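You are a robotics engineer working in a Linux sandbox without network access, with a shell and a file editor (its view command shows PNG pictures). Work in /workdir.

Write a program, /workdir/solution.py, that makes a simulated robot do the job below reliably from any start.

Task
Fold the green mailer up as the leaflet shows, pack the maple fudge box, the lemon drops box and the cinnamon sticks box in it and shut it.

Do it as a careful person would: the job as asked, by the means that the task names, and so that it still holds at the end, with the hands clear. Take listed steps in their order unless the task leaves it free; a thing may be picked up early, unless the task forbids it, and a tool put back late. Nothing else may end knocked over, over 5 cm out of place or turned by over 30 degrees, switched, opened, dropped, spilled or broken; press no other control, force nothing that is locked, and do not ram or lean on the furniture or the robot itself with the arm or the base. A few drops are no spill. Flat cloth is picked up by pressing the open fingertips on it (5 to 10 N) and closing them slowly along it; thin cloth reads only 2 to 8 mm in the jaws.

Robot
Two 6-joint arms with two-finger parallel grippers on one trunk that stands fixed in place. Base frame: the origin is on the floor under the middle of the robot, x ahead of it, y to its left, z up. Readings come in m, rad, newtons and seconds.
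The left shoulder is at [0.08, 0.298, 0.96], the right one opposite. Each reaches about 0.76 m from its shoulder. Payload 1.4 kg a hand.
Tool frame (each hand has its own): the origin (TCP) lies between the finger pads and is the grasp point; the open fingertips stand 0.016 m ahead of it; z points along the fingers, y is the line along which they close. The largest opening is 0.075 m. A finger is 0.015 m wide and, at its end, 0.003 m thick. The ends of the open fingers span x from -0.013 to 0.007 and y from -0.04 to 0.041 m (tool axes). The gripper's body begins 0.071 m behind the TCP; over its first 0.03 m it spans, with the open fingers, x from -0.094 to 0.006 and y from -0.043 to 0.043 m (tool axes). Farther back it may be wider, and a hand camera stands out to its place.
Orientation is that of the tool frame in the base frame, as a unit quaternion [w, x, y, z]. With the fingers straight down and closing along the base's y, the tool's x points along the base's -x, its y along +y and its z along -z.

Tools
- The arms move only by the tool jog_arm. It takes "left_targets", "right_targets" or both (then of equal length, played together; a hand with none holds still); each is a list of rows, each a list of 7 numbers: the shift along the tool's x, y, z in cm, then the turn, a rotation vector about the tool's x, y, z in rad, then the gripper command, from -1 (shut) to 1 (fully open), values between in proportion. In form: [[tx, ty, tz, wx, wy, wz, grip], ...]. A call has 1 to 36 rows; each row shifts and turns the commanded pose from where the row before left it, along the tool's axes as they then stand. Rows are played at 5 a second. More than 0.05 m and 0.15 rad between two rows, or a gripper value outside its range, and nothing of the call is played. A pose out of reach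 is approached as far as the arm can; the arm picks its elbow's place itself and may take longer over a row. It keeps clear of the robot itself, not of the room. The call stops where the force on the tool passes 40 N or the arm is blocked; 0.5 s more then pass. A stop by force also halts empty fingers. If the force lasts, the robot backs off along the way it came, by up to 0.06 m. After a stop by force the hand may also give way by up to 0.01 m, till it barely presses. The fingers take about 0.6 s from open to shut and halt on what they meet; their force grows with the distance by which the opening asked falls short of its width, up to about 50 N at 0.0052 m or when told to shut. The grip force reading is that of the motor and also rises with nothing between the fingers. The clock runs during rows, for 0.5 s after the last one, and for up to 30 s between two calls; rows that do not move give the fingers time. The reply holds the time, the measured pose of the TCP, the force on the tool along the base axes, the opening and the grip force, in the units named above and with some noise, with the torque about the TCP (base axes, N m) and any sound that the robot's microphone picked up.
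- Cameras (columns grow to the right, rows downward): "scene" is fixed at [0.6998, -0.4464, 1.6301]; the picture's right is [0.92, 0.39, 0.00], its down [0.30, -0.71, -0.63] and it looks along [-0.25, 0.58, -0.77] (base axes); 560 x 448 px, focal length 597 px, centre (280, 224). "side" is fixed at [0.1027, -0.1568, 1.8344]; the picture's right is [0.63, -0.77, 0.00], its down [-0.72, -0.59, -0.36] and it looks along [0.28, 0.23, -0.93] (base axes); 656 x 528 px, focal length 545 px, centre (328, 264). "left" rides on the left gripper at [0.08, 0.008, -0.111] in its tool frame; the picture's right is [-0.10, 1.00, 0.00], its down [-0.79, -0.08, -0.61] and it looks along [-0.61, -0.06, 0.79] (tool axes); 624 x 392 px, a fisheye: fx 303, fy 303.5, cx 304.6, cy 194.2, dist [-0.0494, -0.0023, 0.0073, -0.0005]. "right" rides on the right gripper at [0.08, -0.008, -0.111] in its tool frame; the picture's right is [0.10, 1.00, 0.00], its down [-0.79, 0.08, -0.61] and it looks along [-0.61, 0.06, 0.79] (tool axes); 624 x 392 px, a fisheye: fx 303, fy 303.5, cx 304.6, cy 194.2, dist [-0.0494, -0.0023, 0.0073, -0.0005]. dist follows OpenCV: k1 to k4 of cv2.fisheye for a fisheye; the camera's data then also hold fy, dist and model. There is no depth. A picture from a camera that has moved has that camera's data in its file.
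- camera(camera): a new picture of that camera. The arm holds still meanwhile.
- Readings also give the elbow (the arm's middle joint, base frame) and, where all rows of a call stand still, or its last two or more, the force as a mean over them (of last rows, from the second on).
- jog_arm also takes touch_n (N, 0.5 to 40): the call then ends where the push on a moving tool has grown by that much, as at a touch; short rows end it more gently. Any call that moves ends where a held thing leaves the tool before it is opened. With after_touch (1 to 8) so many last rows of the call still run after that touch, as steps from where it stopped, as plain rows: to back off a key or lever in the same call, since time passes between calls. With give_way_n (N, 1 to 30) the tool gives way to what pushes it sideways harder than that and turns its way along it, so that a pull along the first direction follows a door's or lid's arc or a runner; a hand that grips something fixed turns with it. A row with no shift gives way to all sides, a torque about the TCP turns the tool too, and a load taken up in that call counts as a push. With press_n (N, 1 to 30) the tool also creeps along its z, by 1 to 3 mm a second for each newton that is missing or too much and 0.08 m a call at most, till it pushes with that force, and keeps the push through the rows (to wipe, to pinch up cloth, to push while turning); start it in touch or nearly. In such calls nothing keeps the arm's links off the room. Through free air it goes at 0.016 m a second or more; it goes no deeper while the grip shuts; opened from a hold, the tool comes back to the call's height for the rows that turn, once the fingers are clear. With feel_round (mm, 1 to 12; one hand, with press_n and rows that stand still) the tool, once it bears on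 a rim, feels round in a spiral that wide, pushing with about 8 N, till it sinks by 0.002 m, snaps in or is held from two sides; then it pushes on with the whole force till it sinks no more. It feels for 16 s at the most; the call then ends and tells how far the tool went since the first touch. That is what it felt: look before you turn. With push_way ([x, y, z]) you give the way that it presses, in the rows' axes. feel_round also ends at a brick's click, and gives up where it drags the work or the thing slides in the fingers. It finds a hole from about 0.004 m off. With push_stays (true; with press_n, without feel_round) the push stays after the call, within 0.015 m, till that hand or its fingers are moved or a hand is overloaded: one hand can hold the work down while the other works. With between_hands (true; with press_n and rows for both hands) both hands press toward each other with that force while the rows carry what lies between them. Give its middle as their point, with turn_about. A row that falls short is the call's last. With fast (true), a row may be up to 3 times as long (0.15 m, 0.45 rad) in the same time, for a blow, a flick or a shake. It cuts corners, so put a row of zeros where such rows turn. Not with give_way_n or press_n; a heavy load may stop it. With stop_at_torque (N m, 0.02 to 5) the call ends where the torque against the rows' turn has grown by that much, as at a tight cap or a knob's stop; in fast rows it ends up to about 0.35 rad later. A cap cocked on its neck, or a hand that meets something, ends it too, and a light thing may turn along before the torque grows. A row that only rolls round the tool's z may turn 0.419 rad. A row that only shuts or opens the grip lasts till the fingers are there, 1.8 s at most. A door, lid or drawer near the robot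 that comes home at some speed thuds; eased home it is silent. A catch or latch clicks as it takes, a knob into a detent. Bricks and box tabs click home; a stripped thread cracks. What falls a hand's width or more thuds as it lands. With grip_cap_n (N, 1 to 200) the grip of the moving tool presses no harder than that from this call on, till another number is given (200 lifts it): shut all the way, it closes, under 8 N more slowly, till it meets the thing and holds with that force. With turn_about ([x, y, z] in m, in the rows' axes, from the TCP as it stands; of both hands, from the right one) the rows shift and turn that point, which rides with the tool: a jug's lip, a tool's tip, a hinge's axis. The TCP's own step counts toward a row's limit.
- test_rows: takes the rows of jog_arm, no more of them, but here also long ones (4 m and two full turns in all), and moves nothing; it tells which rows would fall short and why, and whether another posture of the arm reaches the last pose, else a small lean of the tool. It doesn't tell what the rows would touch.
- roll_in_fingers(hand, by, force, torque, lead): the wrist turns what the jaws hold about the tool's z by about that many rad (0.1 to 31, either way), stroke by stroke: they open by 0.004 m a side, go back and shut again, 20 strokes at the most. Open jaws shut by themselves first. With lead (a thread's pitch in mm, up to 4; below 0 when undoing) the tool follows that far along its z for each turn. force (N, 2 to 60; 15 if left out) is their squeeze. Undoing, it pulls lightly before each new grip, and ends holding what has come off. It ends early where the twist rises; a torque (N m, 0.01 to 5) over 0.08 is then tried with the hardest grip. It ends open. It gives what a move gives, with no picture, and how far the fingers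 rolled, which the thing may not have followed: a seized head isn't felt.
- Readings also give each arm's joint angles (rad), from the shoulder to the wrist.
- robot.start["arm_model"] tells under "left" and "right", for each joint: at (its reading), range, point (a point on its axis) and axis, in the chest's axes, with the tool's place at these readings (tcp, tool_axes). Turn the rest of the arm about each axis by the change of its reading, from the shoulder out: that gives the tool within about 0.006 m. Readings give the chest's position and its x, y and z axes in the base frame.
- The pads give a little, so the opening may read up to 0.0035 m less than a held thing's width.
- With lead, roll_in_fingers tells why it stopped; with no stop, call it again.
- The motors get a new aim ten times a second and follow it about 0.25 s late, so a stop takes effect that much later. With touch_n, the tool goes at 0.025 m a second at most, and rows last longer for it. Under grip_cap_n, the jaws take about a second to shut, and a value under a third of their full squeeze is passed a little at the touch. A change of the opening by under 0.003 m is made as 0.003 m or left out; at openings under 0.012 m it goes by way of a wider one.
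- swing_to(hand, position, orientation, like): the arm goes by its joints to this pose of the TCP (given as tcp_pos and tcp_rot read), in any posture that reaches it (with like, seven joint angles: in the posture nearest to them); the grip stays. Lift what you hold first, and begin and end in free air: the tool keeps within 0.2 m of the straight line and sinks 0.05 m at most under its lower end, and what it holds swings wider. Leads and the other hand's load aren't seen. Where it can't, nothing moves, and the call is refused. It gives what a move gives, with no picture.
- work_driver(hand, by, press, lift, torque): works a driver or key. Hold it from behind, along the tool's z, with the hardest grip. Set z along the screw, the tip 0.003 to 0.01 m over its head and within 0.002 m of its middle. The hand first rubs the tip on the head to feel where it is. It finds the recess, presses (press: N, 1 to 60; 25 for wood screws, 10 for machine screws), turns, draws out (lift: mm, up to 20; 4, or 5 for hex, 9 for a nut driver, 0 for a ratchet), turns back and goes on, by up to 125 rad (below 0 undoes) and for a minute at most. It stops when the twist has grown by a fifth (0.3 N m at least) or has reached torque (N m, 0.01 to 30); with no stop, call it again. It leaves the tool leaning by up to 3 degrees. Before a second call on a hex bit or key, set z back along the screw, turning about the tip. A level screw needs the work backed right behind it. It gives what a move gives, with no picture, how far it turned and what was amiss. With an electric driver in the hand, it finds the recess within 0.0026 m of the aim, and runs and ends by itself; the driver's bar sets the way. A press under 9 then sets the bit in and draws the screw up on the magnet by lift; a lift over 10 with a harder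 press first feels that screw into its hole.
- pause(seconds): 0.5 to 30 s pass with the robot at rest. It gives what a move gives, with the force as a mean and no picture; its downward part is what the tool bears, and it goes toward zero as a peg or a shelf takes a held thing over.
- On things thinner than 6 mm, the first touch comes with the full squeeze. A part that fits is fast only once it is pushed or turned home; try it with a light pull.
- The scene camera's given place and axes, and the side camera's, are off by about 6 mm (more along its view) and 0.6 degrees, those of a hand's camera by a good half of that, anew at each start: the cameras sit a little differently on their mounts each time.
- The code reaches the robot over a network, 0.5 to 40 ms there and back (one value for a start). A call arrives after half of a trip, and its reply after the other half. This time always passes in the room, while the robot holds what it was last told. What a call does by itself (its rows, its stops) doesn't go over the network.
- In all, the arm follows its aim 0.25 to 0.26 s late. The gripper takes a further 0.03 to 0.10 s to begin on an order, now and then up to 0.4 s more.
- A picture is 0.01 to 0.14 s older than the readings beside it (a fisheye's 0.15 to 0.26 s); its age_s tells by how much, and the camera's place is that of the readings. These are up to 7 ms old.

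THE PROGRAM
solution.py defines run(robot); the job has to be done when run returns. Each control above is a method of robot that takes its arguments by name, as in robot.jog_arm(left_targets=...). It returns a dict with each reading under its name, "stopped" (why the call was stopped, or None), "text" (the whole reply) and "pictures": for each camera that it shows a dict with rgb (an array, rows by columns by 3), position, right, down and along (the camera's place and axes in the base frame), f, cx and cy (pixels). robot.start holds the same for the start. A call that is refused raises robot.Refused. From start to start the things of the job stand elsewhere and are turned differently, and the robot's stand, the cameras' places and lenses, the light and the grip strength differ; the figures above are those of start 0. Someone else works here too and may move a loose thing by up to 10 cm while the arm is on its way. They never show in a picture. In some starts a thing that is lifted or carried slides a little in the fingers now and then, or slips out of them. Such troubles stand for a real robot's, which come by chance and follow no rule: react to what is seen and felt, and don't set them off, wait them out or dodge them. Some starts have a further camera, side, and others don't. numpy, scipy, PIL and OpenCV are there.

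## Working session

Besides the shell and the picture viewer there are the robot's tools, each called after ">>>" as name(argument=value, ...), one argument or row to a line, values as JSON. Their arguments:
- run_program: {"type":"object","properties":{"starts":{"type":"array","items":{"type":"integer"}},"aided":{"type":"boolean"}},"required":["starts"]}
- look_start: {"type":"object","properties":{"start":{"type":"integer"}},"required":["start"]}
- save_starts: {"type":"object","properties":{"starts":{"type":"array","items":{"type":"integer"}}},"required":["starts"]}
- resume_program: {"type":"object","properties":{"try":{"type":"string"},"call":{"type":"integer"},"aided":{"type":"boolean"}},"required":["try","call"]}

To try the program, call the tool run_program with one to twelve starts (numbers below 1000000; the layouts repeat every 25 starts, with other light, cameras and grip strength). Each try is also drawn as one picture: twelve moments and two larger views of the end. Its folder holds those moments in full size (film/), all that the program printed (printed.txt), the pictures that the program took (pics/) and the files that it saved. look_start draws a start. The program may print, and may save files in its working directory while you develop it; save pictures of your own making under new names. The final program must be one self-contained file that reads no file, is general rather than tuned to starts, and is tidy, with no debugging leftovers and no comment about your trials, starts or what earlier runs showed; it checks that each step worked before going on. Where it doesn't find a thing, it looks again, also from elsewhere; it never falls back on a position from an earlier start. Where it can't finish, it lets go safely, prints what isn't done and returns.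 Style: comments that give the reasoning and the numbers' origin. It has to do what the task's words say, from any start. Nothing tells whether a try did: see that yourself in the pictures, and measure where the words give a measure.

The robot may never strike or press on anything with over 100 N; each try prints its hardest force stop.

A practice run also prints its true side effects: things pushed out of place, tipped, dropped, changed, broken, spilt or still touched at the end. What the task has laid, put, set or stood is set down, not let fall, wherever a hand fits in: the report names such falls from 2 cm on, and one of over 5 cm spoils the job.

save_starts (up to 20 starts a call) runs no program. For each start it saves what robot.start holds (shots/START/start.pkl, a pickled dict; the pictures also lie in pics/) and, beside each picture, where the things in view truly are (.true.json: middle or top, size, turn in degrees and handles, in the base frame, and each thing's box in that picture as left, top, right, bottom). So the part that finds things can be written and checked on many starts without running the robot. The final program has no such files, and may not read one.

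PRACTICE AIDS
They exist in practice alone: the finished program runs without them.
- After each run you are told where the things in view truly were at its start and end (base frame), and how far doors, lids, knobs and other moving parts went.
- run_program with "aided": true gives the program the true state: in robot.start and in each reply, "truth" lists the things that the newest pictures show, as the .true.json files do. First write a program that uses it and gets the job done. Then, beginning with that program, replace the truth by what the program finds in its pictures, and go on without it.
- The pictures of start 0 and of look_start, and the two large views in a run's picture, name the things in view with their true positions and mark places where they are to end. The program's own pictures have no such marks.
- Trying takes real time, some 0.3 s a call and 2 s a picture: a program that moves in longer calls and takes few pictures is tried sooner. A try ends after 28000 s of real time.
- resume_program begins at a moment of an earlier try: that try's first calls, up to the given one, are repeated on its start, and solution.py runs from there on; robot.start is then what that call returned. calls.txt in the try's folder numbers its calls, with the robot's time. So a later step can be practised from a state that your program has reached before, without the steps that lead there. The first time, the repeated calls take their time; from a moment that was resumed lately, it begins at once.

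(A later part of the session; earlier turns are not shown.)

>>> run_program(
  starts=[75,83,90,92,95,96,97,98,99,60,62,78],
  aided=true,
)

```text
start 75: the program ran to its end; ended at 1668 s after 1252 calls; force stops 4, the hardest at 40 N; side effects: none; picture: runs/076_start75/film.png
truly, at the start (base frame, m): green mailer middle [0.325, 0.269, 0.751], turned -36.0 degrees; maple fudge box middle [0.546, -0.062, 0.774], turned -45.0 degrees; green mailer inside top [0.327, 0.272, 0.753], turned -36.0 degrees; lemon drops box middle [0.608, 0.0, 0.774], turned -45.0 degrees; cinnamon sticks box middle [0.67, 0.062, 0.774], turned -45.0 degrees; green mailer back wall middle [0.379, 0.343, 0.751], turned to -0.0 degrees (shut 90.0, open 0.0); green mailer front wall middle [0.271, 0.195, 0.751], turned to 0.0 degrees (shut 90.0, open 0.0); green mailer left back ear middle [0.286, 0.41, 0.751], turned to 0.0 degrees (shut 90.0, open 0.0); green mailer right back ear middle [0.472, 0.274, 0.751], turned to 0.0 degrees (shut 90.0, open 0.0); green mailer left outer wall middle [0.221, 0.345, 0.751], turned to -0.0 degrees (shut 90.0, open 0.0); green mailer right outer wall middle [0.429, 0.193, 0.751], turned to -0.0 degrees (shut 90.0, open 0.0); green mailer lid middle [0.433, 0.416, 0.751], turned to -0.0 degrees (shut 90.0, open 0.0); green mailer left front ear middle [0.179, 0.264, 0.751], turned to -0.0 degrees (shut 90.0, open 0.0); green mailer left wall top middle [0.19, 0.368, 0.751], turned to 0.0 degrees (shut 90.0, open 0.0); green mailer right front ear middle [0.364, 0.128, 0.751], turned to -0.0 degrees (shut 90.0, open 0.0); green mailer right wall top middle [0.461, 0.17, 0.751], turned to 0.0 degrees (shut 90.0, open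 0.0)
truly, at the end (base frame, m): green mailer middle [0.335, 0.231, 0.751], turned -86.0 degrees; green mailer inside top [0.339, 0.232, 0.753], turned -86.0 degrees; green mailer left wall top middle [0.329, 0.321, 0.823], turned to 81.7 degrees (shut 90.0, open 0.0); green mailer left front ear middle [0.297, 0.319, 0.786], turned to 89.5 degrees (shut 90.0, open 0.0); green mailer left outer wall middle [0.328, 0.324, 0.787], turned to 89.7 degrees (shut 90.0, open 0.0); green mailer left inner wall middle [0.329, 0.317, 0.789], turned to 97.7 degrees (shut 90.0, open 0.0); green mailer left lid wing middle [0.331, 0.31, 0.794], turned to 97.2 degrees (shut 90.0, open 0.0); green mailer lid middle [0.336, 0.231, 0.82], turned to 91.5 degrees (shut 90.0, open 0.0); green mailer front wall middle [0.278, 0.227, 0.787], turned to 89.3 degrees (shut 90.0, open 0.0); green mailer back wall middle [0.391, 0.235, 0.787], turned to 90.9 degrees (shut 90.0, open 0.0)
truly, parts that move: green mailer back wall turns from 90 (shut) to 0 (open) degrees: -0 at the start, -0.4 to 104.8 on the way, 90.9 at the end; green mailer front wall turns from 90 (shut) to 0 (open) degrees: 0 at the start, 0 to 159.1 on the way, 89.3 at the end; green mailer left back ear turns from 90 (shut) to 0 (open) degrees: 0 at the start, -72.2 to 150.1 on the way, 89.5 at the end; green mailer right back ear turns from 90 (shut) to 0 (open) degrees: 0 at the start, -72.2 to 154.2 on the way, 89.5 at the end; green mailer left outer wall turns from 90 (shut) to 0 (open) degrees: -0 at the start, -3.9 to 90.4 on the way, 89.7 at the end; green mailer right outer wall turns from 90 (shut) to 0 (open) degrees: -0 at the start, -3.8 to 90.4 on the way, 89.7 at the end; green mailer lid turns from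 90 (shut) to 0 (open) degrees: -0 at the start, -67.7 to 91.5 on the way, 91.5 at the end; green mailer left front ear turns from 90 (shut) to 0 (open) degrees: -0 at the start, -66.7 to 148.6 on the way, 89.5 at the end
While packing the cinnamon sticks box: it is not where it was.
The END
calls 1252 wall 2727 cpu 123

start 83: the program ran to its end; ended at 2392 s after 1026 calls; force stops 1, the hardest at 40 N; side effects: none; picture: runs/076_start83/film.png
truly, at the start (base frame, m): green mailer middle [0.401, 0.186, 0.751], turned -44.0 degrees; maple fudge box middle [0.581, -0.098, 0.774], turned -45.0 degrees; green mailer inside top [0.404, 0.189, 0.753], turned -44.0 degrees; lemon drops box middle [0.643, -0.035, 0.774], turned -45.0 degrees; cinnamon sticks box middle [0.706, 0.027, 0.774], turned -45.0 degrees; green mailer left front ear middle [0.255, 0.2, 0.751], turned to -0.0 degrees (shut 90.0, open 0.0); green mailer front wall middle [0.338, 0.12, 0.751], turned to 0.0 degrees (shut 90.0, open 0.0); green mailer left outer wall middle [0.308, 0.275, 0.751], turned to -0.0 degrees (shut 90.0, open 0.0); green mailer left wall top middle [0.279, 0.302, 0.751], turned to 0.0 degrees (shut 90.0, open 0.0); green mailer left inner wall middle [0.252, 0.328, 0.751], turned to 0.0 degrees (shut 90.0, open 0.0); green mailer right front ear middle [0.422, 0.041, 0.751], turned to -0.0 degrees (shut 90.0, open 0.0); green mailer left back ear middle [0.38, 0.331, 0.751], turned to 0.0 degrees (shut 90.0, open 0.0); green mailer back wall middle [0.465, 0.253, 0.751], turned to -0.0 degrees (shut 90.0, open 0.0); green mailer right outer wall middle [0.495, 0.097, 0.751], turned to -0.0 degrees (shut 90.0, open 0.0); green mailer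 right wall top middle [0.523, 0.071, 0.751], turned to 0.0 degrees (shut 90.0, open 0.0); green mailer right back ear middle [0.547, 0.173, 0.751], turned to 0.0 degrees (shut 90.0, open 0.0)
truly, at the end (base frame, m): green mailer middle [0.33, 0.26, 0.751], turned -75.0 degrees; maple fudge box middle [0.327, 0.257, 0.761], turned -75.0 degrees; green mailer inside top [0.334, 0.261, 0.753], turned -75.0 degrees; lemon drops box middle [0.332, 0.26, 0.777], turned -74.0 degrees; cinnamon sticks box middle [0.706, 0.027, 0.774], turned -45.0 degrees; green mailer left lid wing middle [0.386, 0.387, 0.868], turned to 0.9 degrees (shut 90.0, open 0.0); green mailer left wall top middle [0.307, 0.347, 0.823], turned to 74.8 degrees (shut 90.0, open 0.0); green mailer left inner wall middle [0.308, 0.343, 0.789], turned to 104.4 degrees (shut 90.0, open 0.0); green mailer tuck flap middle [0.461, 0.296, 0.941], turned to 0.2 degrees (shut 90.0, open 0.0); green mailer lid middle [0.415, 0.283, 0.868], turned to -32.9 degrees (shut 90.0, open 0.0); green mailer front wall middle [0.276, 0.245, 0.787], turned to 90.1 degrees (shut 90.0, open 0.0); green mailer back wall middle [0.385, 0.275, 0.787], turned to 89.3 degrees (shut 90.0, open 0.0); green mailer right wall top middle [0.354, 0.173, 0.823], turned to 78.0 degrees (shut 90.0, open 0.0)
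truly, parts that move: green mailer left front ear turns from 90 (shut) to 0 (open) degrees: -0 at the start, -61.8 to 147 on the way, 89.5 at the end; green mailer front wall turns from 90 (shut) to 0 (open) degrees: 0 at the start, 0 to 158 on the way, 90.1 at the end; green mailer left outer wall turns from 90 (shut) to 0 (open) degrees: -0 at the start, -5.7 to 90.4 on the way, 89.8 at the end; green mailer left wall top turns from 90 (shut) to 0 (open) degrees: 0 at the start, -5.8 to 92.3 on the way, 74.8 at the end; green mailer left inner wall turns from 90 (shut) to 0 (open) degrees: 0 at the start, 0 to 111.8 on the way, 104.4 at the end; green mailer right front ear turns from 90 (shut) to 0 (open) degrees: -0 at the start, -61.8 to 157.6 on the way, 89.5 at the end; green mailer left back ear turns from 90 (shut) to 0 (open) degrees: 0 at the start, -48.6 to 143.7 on the way, 89.5 at the end; green mailer back wall turns from 90 (shut) to 0 (open) degrees: -0 at the start, -1 to 108 on the way, 89.3 at the end
While folding the outer R: the inner wall has not gone home.
While packing the maple fudge box: it is not where it was.
While packing the cinnamon sticks box: it is not where it was.
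FAILED the cinnamon sticks box is not in the mailer
calls 1026 wall 3710 cpu 1112

start 90: the program ran to its end; ended at 1608 s after 1172 calls; force stops 0; side effects: none; picture: runs/076_start90/film.png
truly, at the start (base frame, m): green mailer middle [0.323, 0.206, 0.751], turned -7.0 degrees; maple fudge box middle [0.511, -0.098, 0.774], turned -45.0 degrees; green mailer inside top [0.323, 0.21, 0.753], turned -7.0 degrees; lemon drops box middle [0.573, -0.035, 0.774], turned -45.0 degrees; cinnamon sticks box middle [0.635, 0.027, 0.774], turned -45.0 degrees; green mailer front wall middle [0.311, 0.115, 0.751], turned to 0.0 degrees (shut 90.0, open 0.0); green mailer back wall middle [0.334, 0.297, 0.751], turned to -0.0 degrees (shut 90.0, open 0.0); green mailer right outer wall middle [0.45, 0.189, 0.751], turned to -0.0 degrees (shut 90.0, open 0.0); green mailer right front ear middle [0.425, 0.101, 0.751], turned to -0.0 degrees (shut 90.0, open 0.0); green mailer right back ear middle [0.448, 0.281, 0.751], turned to 0.0 degrees (shut 90.0, open 0.0); green mailer right wall top middle [0.489, 0.184, 0.751], turned to 0.0 degrees (shut 90.0, open 0.0); green mailer left outer wall middle [0.195, 0.223, 0.751], turned to -0.0 degrees (shut 90.0, open 0.0); green mailer left front ear middle [0.197, 0.131, 0.751], turned to -0.0 degrees (shut 90.0, open 0.0); green mailer left back ear middle [0.22, 0.311, 0.751], turned to 0.0 degrees (shut 90.0, open 0.0); green mailer right inner wall middle [0.527, 0.179, 0.751], turned to 0.0 degrees (shut 90.0, open 0.0); green mailer lid middle [0.346, 0.387, 0.751], turned to -0.0 degrees (shut 90.0, open 0.0)
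truly, at the end (base frame, m): green mailer middle [0.356, 0.101, 0.751], turned -72.0 degrees; green mailer left wall top middle [0.328, 0.186, 0.823], turned to 80.2 degrees (shut 90.0, open 0.0); green mailer left outer wall middle [0.327, 0.19, 0.787], turned to 89.7 degrees (shut 90.0, open 0.0); green mailer left front ear middle [0.298, 0.176, 0.786], turned to 89.5 degrees (shut 90.0, open 0.0); green mailer left inner wall middle [0.329, 0.183, 0.789], turned to 99.1 degrees (shut 90.0, open 0.0); green mailer left lid wing middle [0.333, 0.178, 0.794], turned to 93.7 degrees (shut 90.0, open 0.0)
truly, parts that move: green mailer front wall turns from 90 (shut) to 0 (open) degrees: 0 at the start, 0 to 150.7 on the way, 89.4 at the end; green mailer back wall turns from 90 (shut) to 0 (open) degrees: -0 at the start, -0.1 to 104.9 on the way, 91.1 at the end; green mailer right outer wall turns from 90 (shut) to 0 (open) degrees: -0 at the start, -1.9 to 90.4 on the way, 89.7 at the end; green mailer right front ear turns from 90 (shut) to 0 (open) degrees: -0 at the start, -37.5 to 157.7 on the way, 89.5 at the end; green mailer right back ear turns from 90 (shut) to 0 (open) degrees: 0 at the start, -68.6 to 151.8 on the way, 89.5 at the end; green mailer right wall top turns from 90 (shut) to 0 (open) degrees: 0 at the start, -5.3 to 98.2 on the way, 81.1 at the end; green mailer left outer wall turns from 90 (shut) to 0 (open) degrees: -0 at the start, -1.6 to 90.4 on the way, 89.7 at the end; green mailer left front ear turns from 90 (shut) to 0 (open) degrees: -0 at the start, -37.5 to 148.4 on the way, 89.5 at the end
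While folding the inner L: the edge has slipped out of the pinch.
The END
calls 1172 wall 2566 cpu 125

start 92: the program ran to its end; ended at 1594 s after 1194 calls; force stops 0; side effects: none; picture: runs/076_start92/film.png
truly, at the start (base frame, m): green mailer middle [0.339, 0.254, 0.751], turned -68.0 degrees; maple fudge box middle [0.581, -0.098, 0.774], turned -45.0 degrees; green mailer inside top [0.343, 0.256, 0.753], turned -68.0 degrees; lemon drops box middle [0.643, -0.035, 0.774], turned -45.0 degrees; cinnamon sticks box middle [0.706, 0.027, 0.774], turned -45.0 degrees; green mailer back wall middle [0.425, 0.289, 0.751], turned to -0.0 degrees (shut 90.0, open 0.0); green mailer front wall middle [0.255, 0.219, 0.751], turned to 0.0 degrees (shut 90.0, open 0.0); green mailer left outer wall middle [0.29, 0.373, 0.751], turned to -0.0 degrees (shut 90.0, open 0.0); green mailer left back ear middle [0.379, 0.395, 0.751], turned to 0.0 degrees (shut 90.0, open 0.0); green mailer right outer wall middle [0.389, 0.135, 0.751], turned to -0.0 degrees (shut 90.0, open 0.0); green mailer right back ear middle [0.467, 0.182, 0.751], turned to 0.0 degrees (shut 90.0, open 0.0); green mailer left front ear middle [0.212, 0.326, 0.751], turned to -0.0 degrees (shut 90.0, open 0.0); green mailer left wall top middle [0.275, 0.409, 0.751], turned to 0.0 degrees (shut 90.0, open 0.0); green mailer lid middle [0.508, 0.324, 0.751], turned to -0.0 degrees (shut 90.0, open 0.0); green mailer right front ear middle [0.3, 0.113, 0.751], turned to -0.0 degrees (shut 90.0, open 0.0); green mailer right inner wall middle [0.418, 0.064, 0.751], turned to 0.0 degrees (shut 90.0, open 0.0)
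truly, at the end (base frame, m): green mailer left wall top middle [0.339, 0.294, 0.823], turned to 78.1 degrees (shut 90.0, open 0.0); green mailer left outer wall middle [0.339, 0.297, 0.787], turned to 89.7 degrees (shut 90.0, open 0.0); green mailer left inner wall middle [0.339, 0.29, 0.789], turned to 101.2 degrees (shut 90.0, open 0.0); green mailer lid middle [0.335, 0.204, 0.82], turned to 91.5 degrees (shut 90.0, open 0.0); green mailer front wall middle [0.278, 0.207, 0.787], turned to 89.4 degrees (shut 90.0, open 0.0); green mailer tuck flap middle [0.281, 0.207, 0.786], turned to 88.1 degrees (shut 90.0, open 0.0); green mailer back wall middle [0.391, 0.201, 0.787], turned to 90.9 degrees (shut 90.0, open 0.0)
truly, parts that move: green mailer back wall turns from 90 (shut) to 0 (open) degrees: -0 at the start, -0.1 to 101 on the way, 90.9 at the end; green mailer front wall turns from 90 (shut) to 0 (open) degrees: 0 at the start, 0 to 161.4 on the way, 89.4 at the end; green mailer left outer wall turns from 90 (shut) to 0 (open) degrees: -0 at the start, -3.9 to 90.4 on the way, 89.7 at the end; green mailer left back ear turns from 90 (shut) to 0 (open) degrees: 0 at the start, -50.2 to 146.2 on the way, 89.5 at the end; green mailer right outer wall turns from 90 (shut) to 0 (open) degrees: -0 at the start, -3.2 to 90.4 on the way, 89.7 at the end; green mailer right back ear turns from 90 (shut) to 0 (open) degrees: 0 at the start, -50.2 to 159.7 on the way, 89.5 at the end; green mailer left front ear turns from 90 (shut) to 0 (open) degrees: -0 at the start, -73.8 to 146.5 on the way, 89.5 at the end; green mailer left wall top turns from 90 (shut) to 0 (open) degrees: 0 at the start, -5.9 to 91.5 on the way, 78.1 at the end
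The END
calls 1194 wall 2595 cpu 115

start 95: the program ran to its end; ended at 1652 s after 1201 calls; force stops 0; side effects: none; picture: runs/076_start95/film.png
truly, at the start (base frame, m): green mailer middle [0.322, 0.164, 0.751], turned -16.0 degrees; maple fudge box middle [0.51, -0.168, 0.774], turned -45.0 degrees; green mailer inside top [0.323, 0.168, 0.753], turned -16.0 degrees; lemon drops box middle [0.573, -0.106, 0.774], turned -45.0 degrees; cinnamon sticks box middle [0.635, -0.044, 0.774], turned -45.0 degrees; green mailer front wall middle [0.296, 0.076, 0.751], turned to 0.0 degrees (shut 90.0, open 0.0); green mailer back wall middle [0.348, 0.253, 0.751], turned to -0.0 degrees (shut 90.0, open 0.0); green mailer left outer wall middle [0.199, 0.201, 0.751], turned to -0.0 degrees (shut 90.0, open 0.0); green mailer left front ear middle [0.186, 0.11, 0.751], turned to -0.0 degrees (shut 90.0, open 0.0); green mailer right front ear middle [0.407, 0.045, 0.751], turned to -0.0 degrees (shut 90.0, open 0.0); green mailer left back ear middle [0.238, 0.284, 0.751], turned to 0.0 degrees (shut 90.0, open 0.0); green mailer right outer wall middle [0.446, 0.128, 0.751], turned to -0.0 degrees (shut 90.0, open 0.0); green mailer left wall top middle [0.161, 0.212, 0.751], turned to 0.0 degrees (shut 90.0, open 0.0); green mailer right back ear middle [0.458, 0.219, 0.751], turned to 0.0 degrees (shut 90.0, open 0.0); green mailer right wall top middle [0.483, 0.117, 0.751], turned to 0.0 degrees (shut 90.0, open 0.0); green mailer left inner wall middle [0.125, 0.223, 0.751], turned to 0.0 degrees (shut 90.0, open 0.0)
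truly, at the end (base frame, m): mailer leaflet middle [0.599, 0.459, 0.883], turned -45.0 degrees
truly, parts that move: green mailer front wall turns from 90 (shut) to 0 (open) degrees: 0 at the start, 0 to 158.4 on the way, 89.3 at the end; green mailer back wall turns from 90 (shut) to 0 (open) degrees: -0 at the start, -0.1 to 93.6 on the way, 91.1 at the end; green mailer left outer wall turns from 90 (shut) to 0 (open) degrees: -0 at the start, -1.1 to 90.4 on the way, 89.7 at the end; green mailer left front ear turns from 90 (shut) to 0 (open) degrees: -0 at the start, -64.3 to 145.1 on the way, 89.5 at the end; green mailer right front ear turns from 90 (shut) to 0 (open) degrees: -0 at the start, -64.3 to 153.8 on the way, 89.5 at the end; green mailer left back ear turns from 90 (shut) to 0 (open) degrees: 0 at the start, -74.1 to 142.4 on the way, 89.5 at the end; green mailer right outer wall turns from 90 (shut) to 0 (open) degrees: -0 at the start, -2.7 to 90.4 on the way, 89.7 at the end; green mailer left wall top turns from 90 (shut) to 0 (open) degrees: 0 at the start, -5.4 to 98.4 on the way, 80.5 at the end
While packing the maple fudge box: the right arm was stopped on its way.
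While putting the maple fudge box back: it is not in the jaws.
While packing the lemon drops box: a finger has come down on it.
While packing the lemon drops box: it is not where it was.
The END
calls 1201 wall 2676 cpu 151

start 96: the program ran to its end; ended at 1530 s after 1060 calls; force stops 0; side effects: none; picture: runs/076_start96/film.png
truly, at the start (base frame, m): green mailer middle [0.309, 0.282, 0.751], turned -40.0 degrees; maple fudge box middle [0.546, -0.062, 0.774], turned -45.0 degrees; green mailer inside top [0.312, 0.285, 0.753], turned -40.0 degrees; lemon drops box middle [0.608, 0.0, 0.774], turned -45.0 degrees; cinnamon sticks box middle [0.67, 0.062, 0.774], turned -45.0 degrees; green mailer front wall middle [0.25, 0.212, 0.751], turned to 0.0 degrees (shut 90.0, open 0.0); green mailer back wall middle [0.368, 0.353, 0.751], turned to -0.0 degrees (shut 90.0, open 0.0); green mailer left outer wall middle [0.21, 0.365, 0.751], turned to -0.0 degrees (shut 90.0, open 0.0); green mailer left front ear middle [0.163, 0.286, 0.751], turned to -0.0 degrees (shut 90.0, open 0.0); green mailer right outer wall middle [0.408, 0.2, 0.751], turned to -0.0 degrees (shut 90.0, open 0.0); green mailer right front ear middle [0.34, 0.139, 0.751], turned to -0.0 degrees (shut 90.0, open 0.0); green mailer left back ear middle [0.279, 0.426, 0.751], turned to 0.0 degrees (shut 90.0, open 0.0); green mailer left wall top middle [0.18, 0.39, 0.751], turned to 0.0 degrees (shut 90.0, open 0.0); green mailer right back ear middle [0.456, 0.278, 0.751], turned to 0.0 degrees (shut 90.0, open 0.0); green mailer right wall top middle [0.438, 0.175, 0.751], turned to 0.0 degrees (shut 90.0, open 0.0); green mailer left inner wall middle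 [0.151, 0.414, 0.751], turned to 0.0 degrees (shut 90.0, open 0.0)
truly, at the end (base frame, m): green mailer middle [0.333, 0.235, 0.751], turned -87.0 degrees; maple fudge box middle [0.332, 0.238, 0.761], turned -87.0 degrees; green mailer inside top [0.337, 0.235, 0.753], turned -87.0 degrees; lemon drops box middle [0.331, 0.236, 0.777], turned -87.0 degrees; cinnamon sticks box middle [0.33, 0.236, 0.793], turned -85.0 degrees; green mailer left lid wing middle [0.401, 0.319, 0.881], turned to 92.1 degrees (shut 90.0, open 0.0); green mailer left wall top middle [0.329, 0.325, 0.823], turned to 80.0 degrees (shut 90.0, open 0.0); green mailer left front ear middle [0.297, 0.323, 0.786], turned to 89.5 degrees (shut 90.0, open 0.0); green mailer left outer wall middle [0.329, 0.328, 0.787], turned to 89.7 degrees (shut 90.0, open 0.0); green mailer left inner wall middle [0.329, 0.321, 0.789], turned to 99.3 degrees (shut 90.0, open 0.0); green mailer tuck flap middle [0.444, 0.24, 0.936], turned to 67.9 degrees (shut 90.0, open 0.0); green mailer lid middle [0.425, 0.239, 0.865], turned to -38.5 degrees (shut 90.0, open 0.0); green mailer front wall middle [0.277, 0.232, 0.787], turned to 89.8 degrees (shut 90.0, open 0.0); green mailer back wall middle [0.39, 0.237, 0.787], turned to 89.3 degrees (shut 90.0, open 0.0); mailer leaflet middle [0.584, 0.581, 0.883], turned -42.0 degrees; green mailer right wall top middle [0.338, 0.145, 0.823], turned to 82.5 degrees (shut 90.0, open 0.0)
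truly, parts that move: green mailer front wall turns from 90 (shut) to 0 (open) degrees: 0 at the start, 0 to 160.8 on the way, 89.8 at the end; green mailer back wall turns from 90 (shut) to 0 (open) degrees: -0 at the start, -0.2 to 94.9 on the way, 89.3 at the end; green mailer left outer wall turns from 90 (shut) to 0 (open) degrees: -0 at the start, -4.8 to 90.4 on the way, 89.7 at the end; green mailer left front ear turns from 90 (shut) to 0 (open) degrees: -0 at the start, -71.9 to 145.7 on the way, 89.5 at the end; green mailer right outer wall turns from 90 (shut) to 0 (open) degrees: -0 at the start, -3.9 to 90.4 on the way, 89.7 at the end; green mailer right front ear turns from 90 (shut) to 0 (open) degrees: -0 at the start, -71.9 to 153.1 on the way, 89.5 at the end; green mailer left back ear turns from 90 (shut) to 0 (open) degrees: 0 at the start, -65.8 to 144.3 on the way, 89.5 at the end; green mailer left wall top turns from 90 (shut) to 0 (open) degrees: 0 at the start, -5.6 to 96.2 on the way, 80 at the end
FAILED there is no place at which the wing R can be folded
calls 1060 wall 2458 cpu 194

start 97: the program ran to its end; ended at 2136 s after 1632 calls; force stops 2, the hardest at 41 N; side effects: none; picture: runs/076_start97/film.png
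truly, at the start (base frame, m): green mailer middle [0.337, 0.199, 0.751], turned -20.0 degrees; maple fudge box middle [0.546, -0.133, 0.774], turned -45.0 degrees; green mailer inside top [0.338, 0.203, 0.753], turned -20.0 degrees; lemon drops box middle [0.608, -0.071, 0.774], turned -45.0 degrees; cinnamon sticks box middle [0.67, -0.009, 0.774], turned -45.0 degrees; green mailer back wall middle [0.369, 0.285, 0.751], turned to -0.0 degrees (shut 90.0, open 0.0); green mailer left outer wall middle [0.216, 0.244, 0.751], turned to -0.0 degrees (shut 90.0, open 0.0); green mailer left back ear middle [0.261, 0.324, 0.751], turned to 0.0 degrees (shut 90.0, open 0.0); green mailer front wall middle [0.305, 0.113, 0.751], turned to 0.0 degrees (shut 90.0, open 0.0); green mailer left wall top middle [0.18, 0.258, 0.751], turned to 0.0 degrees (shut 90.0, open 0.0); green mailer left front ear middle [0.197, 0.154, 0.751], turned to -0.0 degrees (shut 90.0, open 0.0); green mailer right back ear middle [0.476, 0.244, 0.751], turned to 0.0 degrees (shut 90.0, open 0.0); green mailer right outer wall middle [0.458, 0.154, 0.751], turned to -0.0 degrees (shut 90.0, open 0.0); green mailer lid middle [0.401, 0.37, 0.751], turned to -0.0 degrees (shut 90.0, open 0.0); green mailer right front ear middle [0.413, 0.074, 0.751], turned to -0.0 degrees (shut 90.0, open 0.0); green mailer left lid wing middle [0.299, 0.407, 0.751], turned to 0.0 degrees (shut 90.0, open 0.0)
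truly, at the end (base frame, m): lemon drops box middle [0.467, 0.185, 0.777], turned 112.0 degrees; cinnamon sticks box middle [0.496, 0.138, 0.791], turned -68.0 degrees; green mailer left wall top middle [0.464, 0.263, 0.824], turned to 63.2 degrees (shut 90.0, open 0.0); green mailer left lid wing middle [0.464, 0.25, 0.834], turned to 95.2 degrees (shut 90.0, open 0.0); green mailer left front ear middle [0.435, 0.251, 0.785], turned to 89.5 degrees (shut 90.0, open 0.0); green mailer left outer wall middle [0.463, 0.265, 0.787], turned to 88.9 degrees (shut 90.0, open 0.0); green mailer left inner wall middle [0.469, 0.25, 0.792], turned to 99.8 degrees (shut 90.0, open 0.0)
truly, parts that move: green mailer back wall turns from 90 (shut) to 0 (open) degrees: -0 at the start, -0.7 to 109.3 on the way, 90.7 at the end; green mailer left outer wall turns from 90 (shut) to 0 (open) degrees: -0 at the start, -3 to 90.4 on the way, 88.9 at the end; green mailer left back ear turns from 90 (shut) to 0 (open) degrees: 0 at the start, -73.5 to 146 on the way, 89.5 at the end; green mailer front wall turns from 90 (shut) to 0 (open) degrees: 0 at the start, 0 to 156.7 on the way, 90.6 at the end; green mailer left wall top turns from 90 (shut) to 0 (open) degrees: 0 at the start, -5.8 to 79.9 on the way, 63.2 at the end; green mailer left front ear turns from 90 (shut) to 0 (open) degrees: -0 at the start, -58.7 to 148.4 on the way, 89.5 at the end; green mailer right back ear turns from 90 (shut) to 0 (open) degrees: 0 at the start, -73.5 to 153.6 on the way, 89.5 at the end; green mailer right outer wall turns from 90 (shut) to 0 (open) degrees: -0 at the start, -7.1 to 90.4 on the way, 89.8 at the end
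While folding the outer L: the inner wall has not gone home.
While folding the lid: the mailer is not where it was.
FAILED the lid does not stay folded
calls 1632 wall 3265 cpu 137

start 98: the program ran to its end; ended at 1573 s after 1194 calls; force stops 0; side effects: none; picture: runs/076_start98/film.png
truly, at the start (base frame, m): green mailer middle [0.388, 0.165, 0.751], turned -69.0 degrees; maple fudge box middle [0.546, -0.133, 0.774], turned -45.0 degrees; green mailer inside top [0.392, 0.166, 0.753], turned -69.0 degrees; lemon drops box middle [0.608, -0.071, 0.774], turned -45.0 degrees; cinnamon sticks box middle [0.67, -0.009, 0.774], turned -45.0 degrees; green mailer front wall middle [0.303, 0.132, 0.751], turned to 0.0 degrees (shut 90.0, open 0.0); green mailer right front ear middle [0.345, 0.025, 0.751], turned to -0.0 degrees (shut 90.0, open 0.0); green mailer right inner wall middle [0.462, -0.028, 0.751], turned to 0.0 degrees (shut 90.0, open 0.0); green mailer left front ear middle [0.263, 0.24, 0.751], turned to -0.0 degrees (shut 90.0, open 0.0); green mailer right wall top middle [0.448, 0.008, 0.751], turned to 0.0 degrees (shut 90.0, open 0.0); green mailer right outer wall middle [0.435, 0.044, 0.751], turned to -0.0 degrees (shut 90.0, open 0.0); green mailer left outer wall middle [0.342, 0.285, 0.751], turned to -0.0 degrees (shut 90.0, open 0.0); green mailer left wall top middle [0.328, 0.322, 0.751], turned to 0.0 degrees (shut 90.0, open 0.0); green mailer back wall middle [0.474, 0.198, 0.751], turned to -0.0 degrees (shut 90.0, open 0.0); green mailer left back ear middle [0.432, 0.305, 0.751], turned to 0.0 degrees (shut 90.0, open 0.0); green mailer left inner wall middle [0.315, 0.357, 0.751], turned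 to 0.0 degrees (shut 90.0, open 0.0)
truly, at the end (base frame, m): green mailer middle [0.346, 0.179, 0.751], turned -86.0 degrees; green mailer left wall top middle [0.339, 0.269, 0.823], turned to 81.3 degrees (shut 90.0, open 0.0); green mailer left front ear middle [0.307, 0.267, 0.786], turned to 89.5 degrees (shut 90.0, open 0.0); green mailer left outer wall middle [0.339, 0.273, 0.787], turned to 89.7 degrees (shut 90.0, open 0.0); green mailer left inner wall middle [0.339, 0.266, 0.789], turned to 98.0 degrees (shut 90.0, open 0.0); green mailer left lid wing middle [0.342, 0.257, 0.794], turned to 98.5 degrees (shut 90.0, open 0.0); green mailer lid middle [0.346, 0.179, 0.82], turned to 91.5 degrees (shut 90.0, open 0.0); green mailer front wall middle [0.289, 0.175, 0.787], turned to 89.3 degrees (shut 90.0, open 0.0)
truly, parts that move: green mailer front wall turns from 90 (shut) to 0 (open) degrees: 0 at the start, 0 to 160.3 on the way, 89.3 at the end; green mailer right front ear turns from 90 (shut) to 0 (open) degrees: -0 at the start, -68.6 to 157.4 on the way, 89.5 at the end; green mailer right inner wall turns from 90 (shut) to 0 (open) degrees: 0 at the start, 0 to 105.4 on the way, 97.2 at the end; green mailer left front ear turns from 90 (shut) to 0 (open) degrees: -0 at the start, -68.6 to 147.5 on the way, 89.5 at the end; green mailer right wall top turns from 90 (shut) to 0 (open) degrees: 0 at the start, -6 to 98 on the way, 82.1 at the end; green mailer right outer wall turns from 90 (shut) to 0 (open) degrees: -0 at the start, -5.1 to 90.4 on the way, 89.7 at the end; green mailer left outer wall turns from 90 (shut) to 0 (open) degrees: -0 at the start, -5 to 90.4 on the way, 89.7 at the end; green mailer left wall top turns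 from 90 (shut) to 0 (open) degrees: 0 at the start, -5.9 to 98.2 on the way, 81.3 at the end
While packing the lemon drops box: it is not where it was.
While packing the cinnamon sticks box: it is not where it was.
The END
calls 1194 wall 2654 cpu 112

start 99: the program ran to its end; ended at 1581 s after 1183 calls; force stops 2, the hardest at 40 N; side effects: none; picture: runs/076_start99/film.png
truly, at the start (base frame, m): green mailer middle [0.355, 0.204, 0.751], turned -64.0 degrees; maple fudge box middle [0.546, -0.133, 0.774], turned -45.0 degrees; green mailer inside top [0.358, 0.206, 0.753], turned -64.0 degrees; lemon drops box middle [0.608, -0.071, 0.774], turned -45.0 degrees; cinnamon sticks box middle [0.67, -0.008, 0.774], turned -45.0 degrees; green mailer front wall middle [0.272, 0.164, 0.751], turned to 0.0 degrees (shut 90.0, open 0.0); green mailer left front ear middle [0.223, 0.268, 0.751], turned to -0.0 degrees (shut 90.0, open 0.0); green mailer right front ear middle [0.324, 0.061, 0.751], turned to -0.0 degrees (shut 90.0, open 0.0); green mailer left outer wall middle [0.298, 0.32, 0.751], turned to -0.0 degrees (shut 90.0, open 0.0); green mailer right outer wall middle [0.411, 0.089, 0.751], turned to -0.0 degrees (shut 90.0, open 0.0); green mailer back wall middle [0.437, 0.245, 0.751], turned to -0.0 degrees (shut 90.0, open 0.0); green mailer left wall top middle [0.281, 0.355, 0.751], turned to 0.0 degrees (shut 90.0, open 0.0); green mailer right wall top middle [0.428, 0.054, 0.751], turned to 0.0 degrees (shut 90.0, open 0.0); green mailer left back ear middle [0.385, 0.348, 0.751], turned to 0.0 degrees (shut 90.0, open 0.0); green mailer right back ear middle [0.487, 0.141, 0.751], turned to 0.0 degrees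 (shut 90.0, open 0.0); green mailer left inner wall middle [0.264, 0.389, 0.751], turned to 0.0 degrees (shut 90.0, open 0.0)
truly, at the end (base frame, m): green mailer left wall top middle [0.327, 0.241, 0.823], turned to 81.2 degrees (shut 90.0, open 0.0); green mailer left outer wall middle [0.327, 0.244, 0.787], turned to 89.7 degrees (shut 90.0, open 0.0); green mailer left inner wall middle [0.327, 0.237, 0.789], turned to 98.2 degrees (shut 90.0, open 0.0); green mailer left lid wing middle [0.329, 0.229, 0.794], turned to 99.2 degrees (shut 90.0, open 0.0); green mailer lid middle [0.323, 0.151, 0.82], turned to 91.5 degrees (shut 90.0, open 0.0); green mailer front wall middle [0.266, 0.154, 0.787], turned to 89.4 degrees (shut 90.0, open 0.0)
truly, parts that move: green mailer front wall turns from 90 (shut) to 0 (open) degrees: 0 at the start, 0 to 157.2 on the way, 89.4 at the end; green mailer left front ear turns from 90 (shut) to 0 (open) degrees: -0 at the start, -60.6 to 150.4 on the way, 89.5 at the end; green mailer right front ear turns from 90 (shut) to 0 (open) degrees: -0 at the start, -60.6 to 151.6 on the way, 89.5 at the end; green mailer left outer wall turns from 90 (shut) to 0 (open) degrees: -0 at the start, -1.5 to 90.4 on the way, 89.7 at the end; green mailer right outer wall turns from 90 (shut) to 0 (open) degrees: -0 at the start, -5.6 to 90.4 on the way, 89.7 at the end; green mailer back wall turns from 90 (shut) to 0 (open) degrees: -0 at the start, -0.3 to 99.4 on the way, 90.9 at the end; green mailer left wall top turns from 90 (shut) to 0 (open) degrees: 0 at the start, -5.9 to 98 on the way, 81.2 at the end; green mailer right wall top turns from 90 (shut) to 0 (open) degrees: 0 at the start, -5.8 to 98.2 on the way, 79.1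 at the end
While packing the maple fudge box: it is not where it was.
While packing the cinnamon sticks box: it is not in the jaws.
The END
calls 1183 wall 2663 cpu 121

start 60: the program did not end by itself; ended at 1422 s after 1049 calls; force stops 1, the hardest at 40 N; side effects: none; picture: runs/076_start60/film.png
truly, at the start (base frame, m): green mailer middle [0.303, 0.209, 0.751], turned -48.0 degrees; maple fudge box middle [0.546, -0.133, 0.774], turned -45.0 degrees; green mailer inside top [0.306, 0.211, 0.753], turned -48.0 degrees; lemon drops box middle [0.608, -0.071, 0.774], turned -45.0 degrees; cinnamon sticks box middle [0.67, -0.009, 0.774], turned -45.0 degrees; green mailer back wall middle [0.372, 0.27, 0.751], turned to -0.0 degrees (shut 90.0, open 0.0); green mailer lid middle [0.439, 0.331, 0.751], turned to -0.0 degrees (shut 90.0, open 0.0); green mailer left back ear middle [0.294, 0.355, 0.751], turned to 0.0 degrees (shut 90.0, open 0.0); green mailer right back ear middle [0.448, 0.184, 0.751], turned to 0.0 degrees (shut 90.0, open 0.0); green mailer left outer wall middle [0.217, 0.305, 0.751], turned to -0.0 degrees (shut 90.0, open 0.0); green mailer left lid wing middle [0.366, 0.411, 0.751], turned to 0.0 degrees (shut 90.0, open 0.0); green mailer right outer wall middle [0.389, 0.113, 0.751], turned to -0.0 degrees (shut 90.0, open 0.0); green mailer right lid wing middle [0.511, 0.25, 0.751], turned to 0.0 degrees (shut 90.0, open 0.0); green mailer front wall middle [0.235, 0.148, 0.751], turned to 0.0 degrees (shut 90.0, open 0.0); green mailer right front ear middle [0.313, 0.063, 0.751], turned to -0.0 degrees (shut 90.0, open 0.0); green mailer left wall top middle [0.191, 0.334, 0.751], turned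 to 0.0 degrees (shut 90.0, open 0.0)
truly, at the end (base frame, m): green mailer middle [0.279, 0.109, 0.751], turned -12.0 degrees; maple fudge box middle [0.283, 0.107, 0.761], turned 168.0 degrees; green mailer inside top [0.28, 0.113, 0.753], turned -12.0 degrees; lemon drops box middle [0.275, 0.112, 0.777], turned -10.0 degrees; cinnamon sticks box middle [0.279, 0.107, 0.793], turned -11.0 degrees; green mailer lid middle [0.293, 0.176, 0.876], turned to -14.4 degrees (shut 90.0, open 0.0); green mailer left wall top middle [0.191, 0.127, 0.823], turned to 81.0 degrees (shut 90.0, open 0.0); green mailer front wall middle [0.267, 0.053, 0.787], turned to 89.9 degrees (shut 90.0, open 0.0); green mailer left inner wall middle [0.194, 0.126, 0.789], turned to 98.3 degrees (shut 90.0, open 0.0); green mailer back wall middle [0.29, 0.163, 0.787], turned to 90.7 degrees (shut 90.0, open 0.0); green mailer left outer wall middle [0.187, 0.128, 0.787], turned to 89.7 degrees (shut 90.0, open 0.0); green mailer right wall top middle [0.367, 0.09, 0.823], turned to 79.9 degrees (shut 90.0, open 0.0); green mailer left lid wing middle [0.187, 0.198, 0.875], turned to -0.6 degrees (shut 90.0, open 0.0); green mailer right inner wall middle [0.363, 0.091, 0.789], turned to 99.4 degrees (shut 90.0, open 0.0); green mailer tuck flap middle [0.294, 0.182, 0.96], turned to 25.7 degrees (shut 90.0, open 0.0); green mailer right front ear middle [0.361, 0.06, 0.786], turned to 89.5 degrees (shut 90.0, open 0.0)
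truly, parts that move: green mailer back wall turns from 90 (shut) to 0 (open) degrees: -0 at the start, -0.6 to 103 on the way, 90.7 at the end; green mailer lid turns from 90 (shut) to 0 (open) degrees: -0 at the start, -68.9 to 38.1 on the way, -14.4 at the end; green mailer left back ear turns from 90 (shut) to 0 (open) degrees: 0 at the start, -69.7 to 148.2 on the way, 89.5 at the end; green mailer right back ear turns from 90 (shut) to 0 (open) degrees: 0 at the start, -69.7 to 154.1 on the way, 89.5 at the end; green mailer left outer wall turns from 90 (shut) to 0 (open) degrees: -0 at the start, -2.1 to 90.4 on the way, 89.7 at the end; green mailer left lid wing turns from 90 (shut) to 0 (open) degrees: 0 at the start, -2 to 12 on the way, -0.6 at the end; green mailer right outer wall turns from 90 (shut) to 0 (open) degrees: -0 at the start, -2.9 to 90.4 on the way, 89.7 at the end; green mailer right lid wing turns from 90 (shut) to 0 (open) degrees: 0 at the start, -17.6 to 19.9 on the way, -0.2 at the end
While packing the lemon drops box: a finger has come down on it.
While packing the lemon drops box: it is not where it was.
While packing the cinnamon sticks box: the left arm has not arrived.
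While moving the mailer: the mailer is not where it was.

start 62: the program ran to its end; ended at 1662 s after 1246 calls; force stops 6, the hardest at 40 N; side effects: none; picture: runs/076_start62/film.png
truly, at the start (base frame, m): green mailer middle [0.345, 0.248, 0.751], turned -46.0 degrees; maple fudge box middle [0.581, -0.098, 0.774], turned -45.0 degrees; green mailer inside top [0.347, 0.251, 0.753], turned -46.0 degrees; lemon drops box middle [0.643, -0.035, 0.774], turned -45.0 degrees; cinnamon sticks box middle [0.706, 0.027, 0.774], turned -45.0 degrees; green mailer front wall middle [0.279, 0.184, 0.751], turned to 0.0 degrees (shut 90.0, open 0.0); green mailer right front ear middle [0.36, 0.102, 0.751], turned to -0.0 degrees (shut 90.0, open 0.0); green mailer left front ear middle [0.199, 0.267, 0.751], turned to -0.0 degrees (shut 90.0, open 0.0); green mailer right outer wall middle [0.435, 0.155, 0.751], turned to -0.0 degrees (shut 90.0, open 0.0); green mailer left outer wall middle [0.255, 0.34, 0.751], turned to -0.0 degrees (shut 90.0, open 0.0); green mailer back wall middle [0.411, 0.312, 0.751], turned to -0.0 degrees (shut 90.0, open 0.0); green mailer right wall top middle [0.462, 0.127, 0.751], turned to 0.0 degrees (shut 90.0, open 0.0); green mailer left wall top middle [0.227, 0.368, 0.751], turned to 0.0 degrees (shut 90.0, open 0.0); green mailer right back ear middle [0.49, 0.228, 0.751], turned to 0.0 degrees (shut 90.0, open 0.0); green mailer left back ear middle [0.329, 0.393, 0.751], turned to 0.0 degrees (shut 90.0, open 0.0); green mailer right inner wall middle [0.488, 0.1, 0.751], turned to 0.0 degrees (shut 90.0, open 0.0)
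truly, at the end (base frame, m): green mailer middle [0.373, 0.218, 0.751], turned -87.0 degrees; green mailer left wall top middle [0.368, 0.308, 0.823], turned to 82.3 degrees (shut 90.0, open 0.0); green mailer left front ear middle [0.336, 0.306, 0.786], turned to 89.5 degrees (shut 90.0, open 0.0); green mailer left lid wing middle [0.369, 0.301, 0.799], turned to 88.1 degrees (shut 90.0, open 0.0); green mailer left outer wall middle [0.368, 0.311, 0.787], turned to 89.7 degrees (shut 90.0, open 0.0); green mailer left inner wall middle [0.368, 0.305, 0.788], turned to 98.0 degrees (shut 90.0, open 0.0); green mailer lid middle [0.375, 0.218, 0.825], turned to 87.5 degrees (shut 90.0, open 0.0); green mailer tuck flap middle [0.32, 0.215, 0.796], turned to 91.8 degrees (shut 90.0, open 0.0); green mailer front wall middle [0.316, 0.214, 0.787], turned to 89.3 degrees (shut 90.0, open 0.0); green mailer back wall middle [0.43, 0.221, 0.787], turned to 89.6 degrees (shut 90.0, open 0.0)
truly, parts that move: green mailer front wall turns from 90 (shut) to 0 (open) degrees: 0 at the start, 0 to 160.1 on the way, 89.3 at the end; green mailer right front ear turns from 90 (shut) to 0 (open) degrees: -0 at the start, -69.9 to 158 on the way, 89.5 at the end; green mailer left front ear turns from 90 (shut) to 0 (open) degrees: -0 at the start, -69.9 to 148.5 on the way, 89.5 at the end; green mailer right outer wall turns from 90 (shut) to 0 (open) degrees: -0 at the start, -2.1 to 90.4 on the way, 89.7 at the end; green mailer left outer wall turns from 90 (shut) to 0 (open) degrees: -0 at the start, -3.3 to 90.4 on the way, 89.7 at the end; green mailer back wall turns from 90 (shut) to 0 (open) degrees: -0 at the start, -0.4 to 96.9 on the way, 89.6 at the end; green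 mailer right wall top turns from 90 (shut) to 0 (open) degrees: 0 at the start, -5.7 to 98.2 on the way, 82.1 at the end; green mailer left wall top turns from 90 (shut) to 0 (open) degrees: 0 at the start, -5.8 to 98 on the way, 82.3 at the end
While packing the maple fudge box: it is not where it was.
The END
calls 1246 wall 2640 cpu 122

start 78: the program ran to its end; ended at 1674 s after 1178 calls; force stops 0; side effects: none; picture: runs/076_start78/film.png
truly, at the start (base frame, m): green mailer middle [0.318, 0.235, 0.751], turned -44.0 degrees; maple fudge box middle [0.511, -0.098, 0.774], turned -45.0 degrees; green mailer inside top [0.321, 0.238, 0.753], turned -44.0 degrees; lemon drops box middle [0.573, -0.035, 0.774], turned -45.0 degrees; cinnamon sticks box middle [0.635, 0.027, 0.774], turned -45.0 degrees; green mailer back wall middle [0.382, 0.301, 0.751], turned to -0.0 degrees (shut 90.0, open 0.0); green mailer front wall middle [0.254, 0.169, 0.751], turned to 0.0 degrees (shut 90.0, open 0.0); green mailer right outer wall middle [0.411, 0.145, 0.751], turned to -0.0 degrees (shut 90.0, open 0.0); green mailer left outer wall middle [0.225, 0.325, 0.751], turned to -0.0 degrees (shut 90.0, open 0.0); green mailer right back ear middle [0.464, 0.22, 0.751], turned to 0.0 degrees (shut 90.0, open 0.0); green mailer right front ear middle [0.338, 0.09, 0.751], turned to -0.0 degrees (shut 90.0, open 0.0); green mailer left back ear middle [0.298, 0.38, 0.751], turned to 0.0 degrees (shut 90.0, open 0.0); green mailer left front ear middle [0.172, 0.25, 0.751], turned to -0.0 degrees (shut 90.0, open 0.0); green mailer right wall top middle [0.439, 0.118, 0.751], turned to 0.0 degrees (shut 90.0, open 0.0); green mailer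 left wall top middle [0.197, 0.352, 0.751], turned to 0.0 degrees (shut 90.0, open 0.0); green mailer lid middle [0.445, 0.366, 0.751], turned to -0.0 degrees (shut 90.0, open 0.0)
truly, at the end (base frame, m): green mailer left wall top middle [0.32, 0.259, 0.823], turned to 81.9 degrees (shut 90.0, open 0.0); green mailer left outer wall middle [0.319, 0.262, 0.787], turned to 89.7 degrees (shut 90.0, open 0.0); green mailer left inner wall middle [0.32, 0.255, 0.789], turned to 97.5 degrees (shut 90.0, open 0.0); green mailer left lid wing middle [0.322, 0.248, 0.794], turned to 95.7 degrees (shut 90.0, open 0.0); green mailer lid middle [0.323, 0.169, 0.82], turned to 91.5 degrees (shut 90.0, open 0.0); green mailer front wall middle [0.266, 0.167, 0.787], turned to 89.4 degrees (shut 90.0, open 0.0)
truly, parts that move: green mailer back wall turns from 90 (shut) to 0 (open) degrees: -0 at the start, -0.5 to 100.1 on the way, 91.1 at the end; green mailer front wall turns from 90 (shut) to 0 (open) degrees: 0 at the start, 0 to 159.5 on the way, 89.4 at the end; green mailer right outer wall turns from 90 (shut) to 0 (open) degrees: -0 at the start, -3.1 to 90.4 on the way, 89.7 at the end; green mailer left outer wall turns from 90 (shut) to 0 (open) degrees: -0 at the start, -3.5 to 90.4 on the way, 89.7 at the end; green mailer right back ear turns from 90 (shut) to 0 (open) degrees: 0 at the start, -68.7 to 155.4 on the way, 89.5 at the end; green mailer right front ear turns from 90 (shut) to 0 (open) degrees: -0 at the start, -67.8 to 153.8 on the way, 89.5 at the end; green mailer left back ear turns from 90 (shut) to 0 (open) degrees: 0 at the start, -68.7 to 145.3 on the way, 89.5 at the end; green mailer left front ear turns from 90 (shut) to 0 (open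) degrees: -0 at the start, -67.8 to 145.5 on the way, 89.5 at the end
The END
calls 1178 wall 2744 cpu 139
```

```bash
cd /workdir; cp -r src src_076; cat nn.sh; echo == 83; sh nn.sh 76:83 C1 zz 60 | cut -c1-220; echo == 96;  sh nn.sh 76:96 D zz 50 | cut -c1-220
```

```text
# nn.sh run:start fromCKPT toCKPT [maxlines]  (arc lines dropped unless A=1)
D=$(python -c "from sheet import rdir;print(rdir('$1'))")
awk -v a="CKPT $2 " -v b="CKPT $3 " 'index($0,a)==1{f=1} index($0,b)==1{f=0} f' $D/notes.txt | { if [ -z "$A" ]; then grep -v " arc: "; else cat; fi; } | cut -c1-175 | head -${4:-200}
== 83
CKPT C1 call 881 clock 1184.9 wall 2001
--- lemon drops left 2 False
     aim 0.23 [-0.1 -14.7] -2.1
  892 touch: off [0 -2 -2] w 75.1 F [-1 -1 6] Ft [45 18 1]  moved [-2 1 1]
    height 4
  899 shut: off [-6 -2 8] w 53.0 F [1 0 5] Ft [44 18 2]  moved [-2 1 1]
  909 down: off [-1 0 -2] w 53.0 F [1 2 6] Ft [-3 -10 0]  moved [-2 1 1]
   916 see0 392/444 [] [-1 -2 -1]  | 
   locate lemon drops 0.03 1.94
     921 lemon drops False true [216.5 126.2 0] 137 tilt 0 err [-4 -6]
--- lemon drops left 8 True
     aim 1.03 [-3.4 -3.6] -1.0
  930 touch: off [0 2 -4] w 74.5 F [-2 -3 8]  moved [-2 2 1]
    height 2
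  933 shut: off [1 -3 6] w 52.7 F [0 -1 0] Ft [0 -5 1]  moved [-2 2 1]
   look 938 left 1 NO MATCH [0 0 0] [-1 -2 -1] 
   look 940 left 3  [0 1 0] [-1 -2 -1] 
  lag left 7 [0 0.02 0.01 -0.03 -0.01 0.01]
Stopped: stopped in row 3 (left hand): the held thing left the tool; the comman
  946 down: off [-1 1 7] F [-3 -2 18]  moved [-2 1 1]
   953 see0 382/411 [] [-1 -2 -1]  | 
   locate lemon drops 0.03 2.71
     958 lemon drops True true [-1.7 3.1 19] 2 tilt 0 err [-3 -1]
CKPT C2 call 958 clock 1287.1 wall 2137
--- cinnamon sticks left -1 True
     aim 0.06 [0.9 -20.2] -5.9
While packing the cinnamon sticks box: it is not where it was.
   968 see0 303/332 [] [-1 -2 -1]  | 
   locate cinnamon sticks 0.03 2.7
     973 cinnamon sticks False true [317.1 307.5 16] 31 tilt 0 err [-2 -11]
FAILED the cinnamon sticks box is not in the mailer
calls 1026 wall 3710 cpu 1112
== 96
CKPT D call 925 clock 1280.0 wall 1998
relocate [(['left'], 0.317, 0.242, -86, False)]
   look 929 left 1  [1 1 1] [-20 7 1] innerR:97>101
  935 hold: off [-2 -1 1] w 2.3 F [3 0 0]  moved [10 18 -1]
  936 slid: off [-1 -3 1] w 2.3 F [-2 -1 -1]  moved [48 4 -9]
   943 see0 448/531 [] [-19 7 1] innerR:97>101 | 
CKPT D0 call 943 clock 1321.2 wall 2072
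   look 946 left 1  [1 2 1] [-19 7 1] innerR:97>101
  953 hold: off [1 2 -1] w 2.3 F [-1 1 9] Ft [3 -1 -4]  moved [8 19 -1]
--- tuck swing right 11
   look 956 right 1  [0 1 7] [-20 7 1] innerR:97>101
  959 grip: off [-1 -2 0] w 2.3 F [0 3 1] Ft [4 -7 -1] lid=-36 tuck=11 moved [8 19 0]
  988 peak7: off [2 3 0] w 2.0 F [-2 4 6] Ft [4 -6 -3] lid=-65 tuck=118 moved [8 18 -1]
   995 see0 281/397 ['tuck 69'] [-19 6 1] wingR:-1>-13 innerR:97>101 | lid=-32 tuck=68
CKPT D1 call 995 clock 1379.2 wall 2204
   look 1002 right 1  [3 -1 -3] [-19 7 1] wingR:-1>-13 innerR:97>101
  1011 hold: off [1 0 -1] w 2.6 F [-1 -1 6] Ft [-1 1 3]  moved [8 19 -1]
--- wing L push left 11
   look 1014 left 1  [0 0 -3] [-20 7 1] innerR:97>102
  1045 peak4: off [1 2 3] F [1 0 1] Ft [3 1 -6] back=89 lid=-43 wingL=155 moved [9 20 -2]
   1052 see0 482/622 ['wing L 93'] [-19 7 1] innerR:97>102 | lid~-39 wingL=92
CKPT D2 call 1052 clock 1446.2 wall 2325
FAILED there is no place at which the wing R can be folded
calls 1060 wall 2458 cpu 194
```

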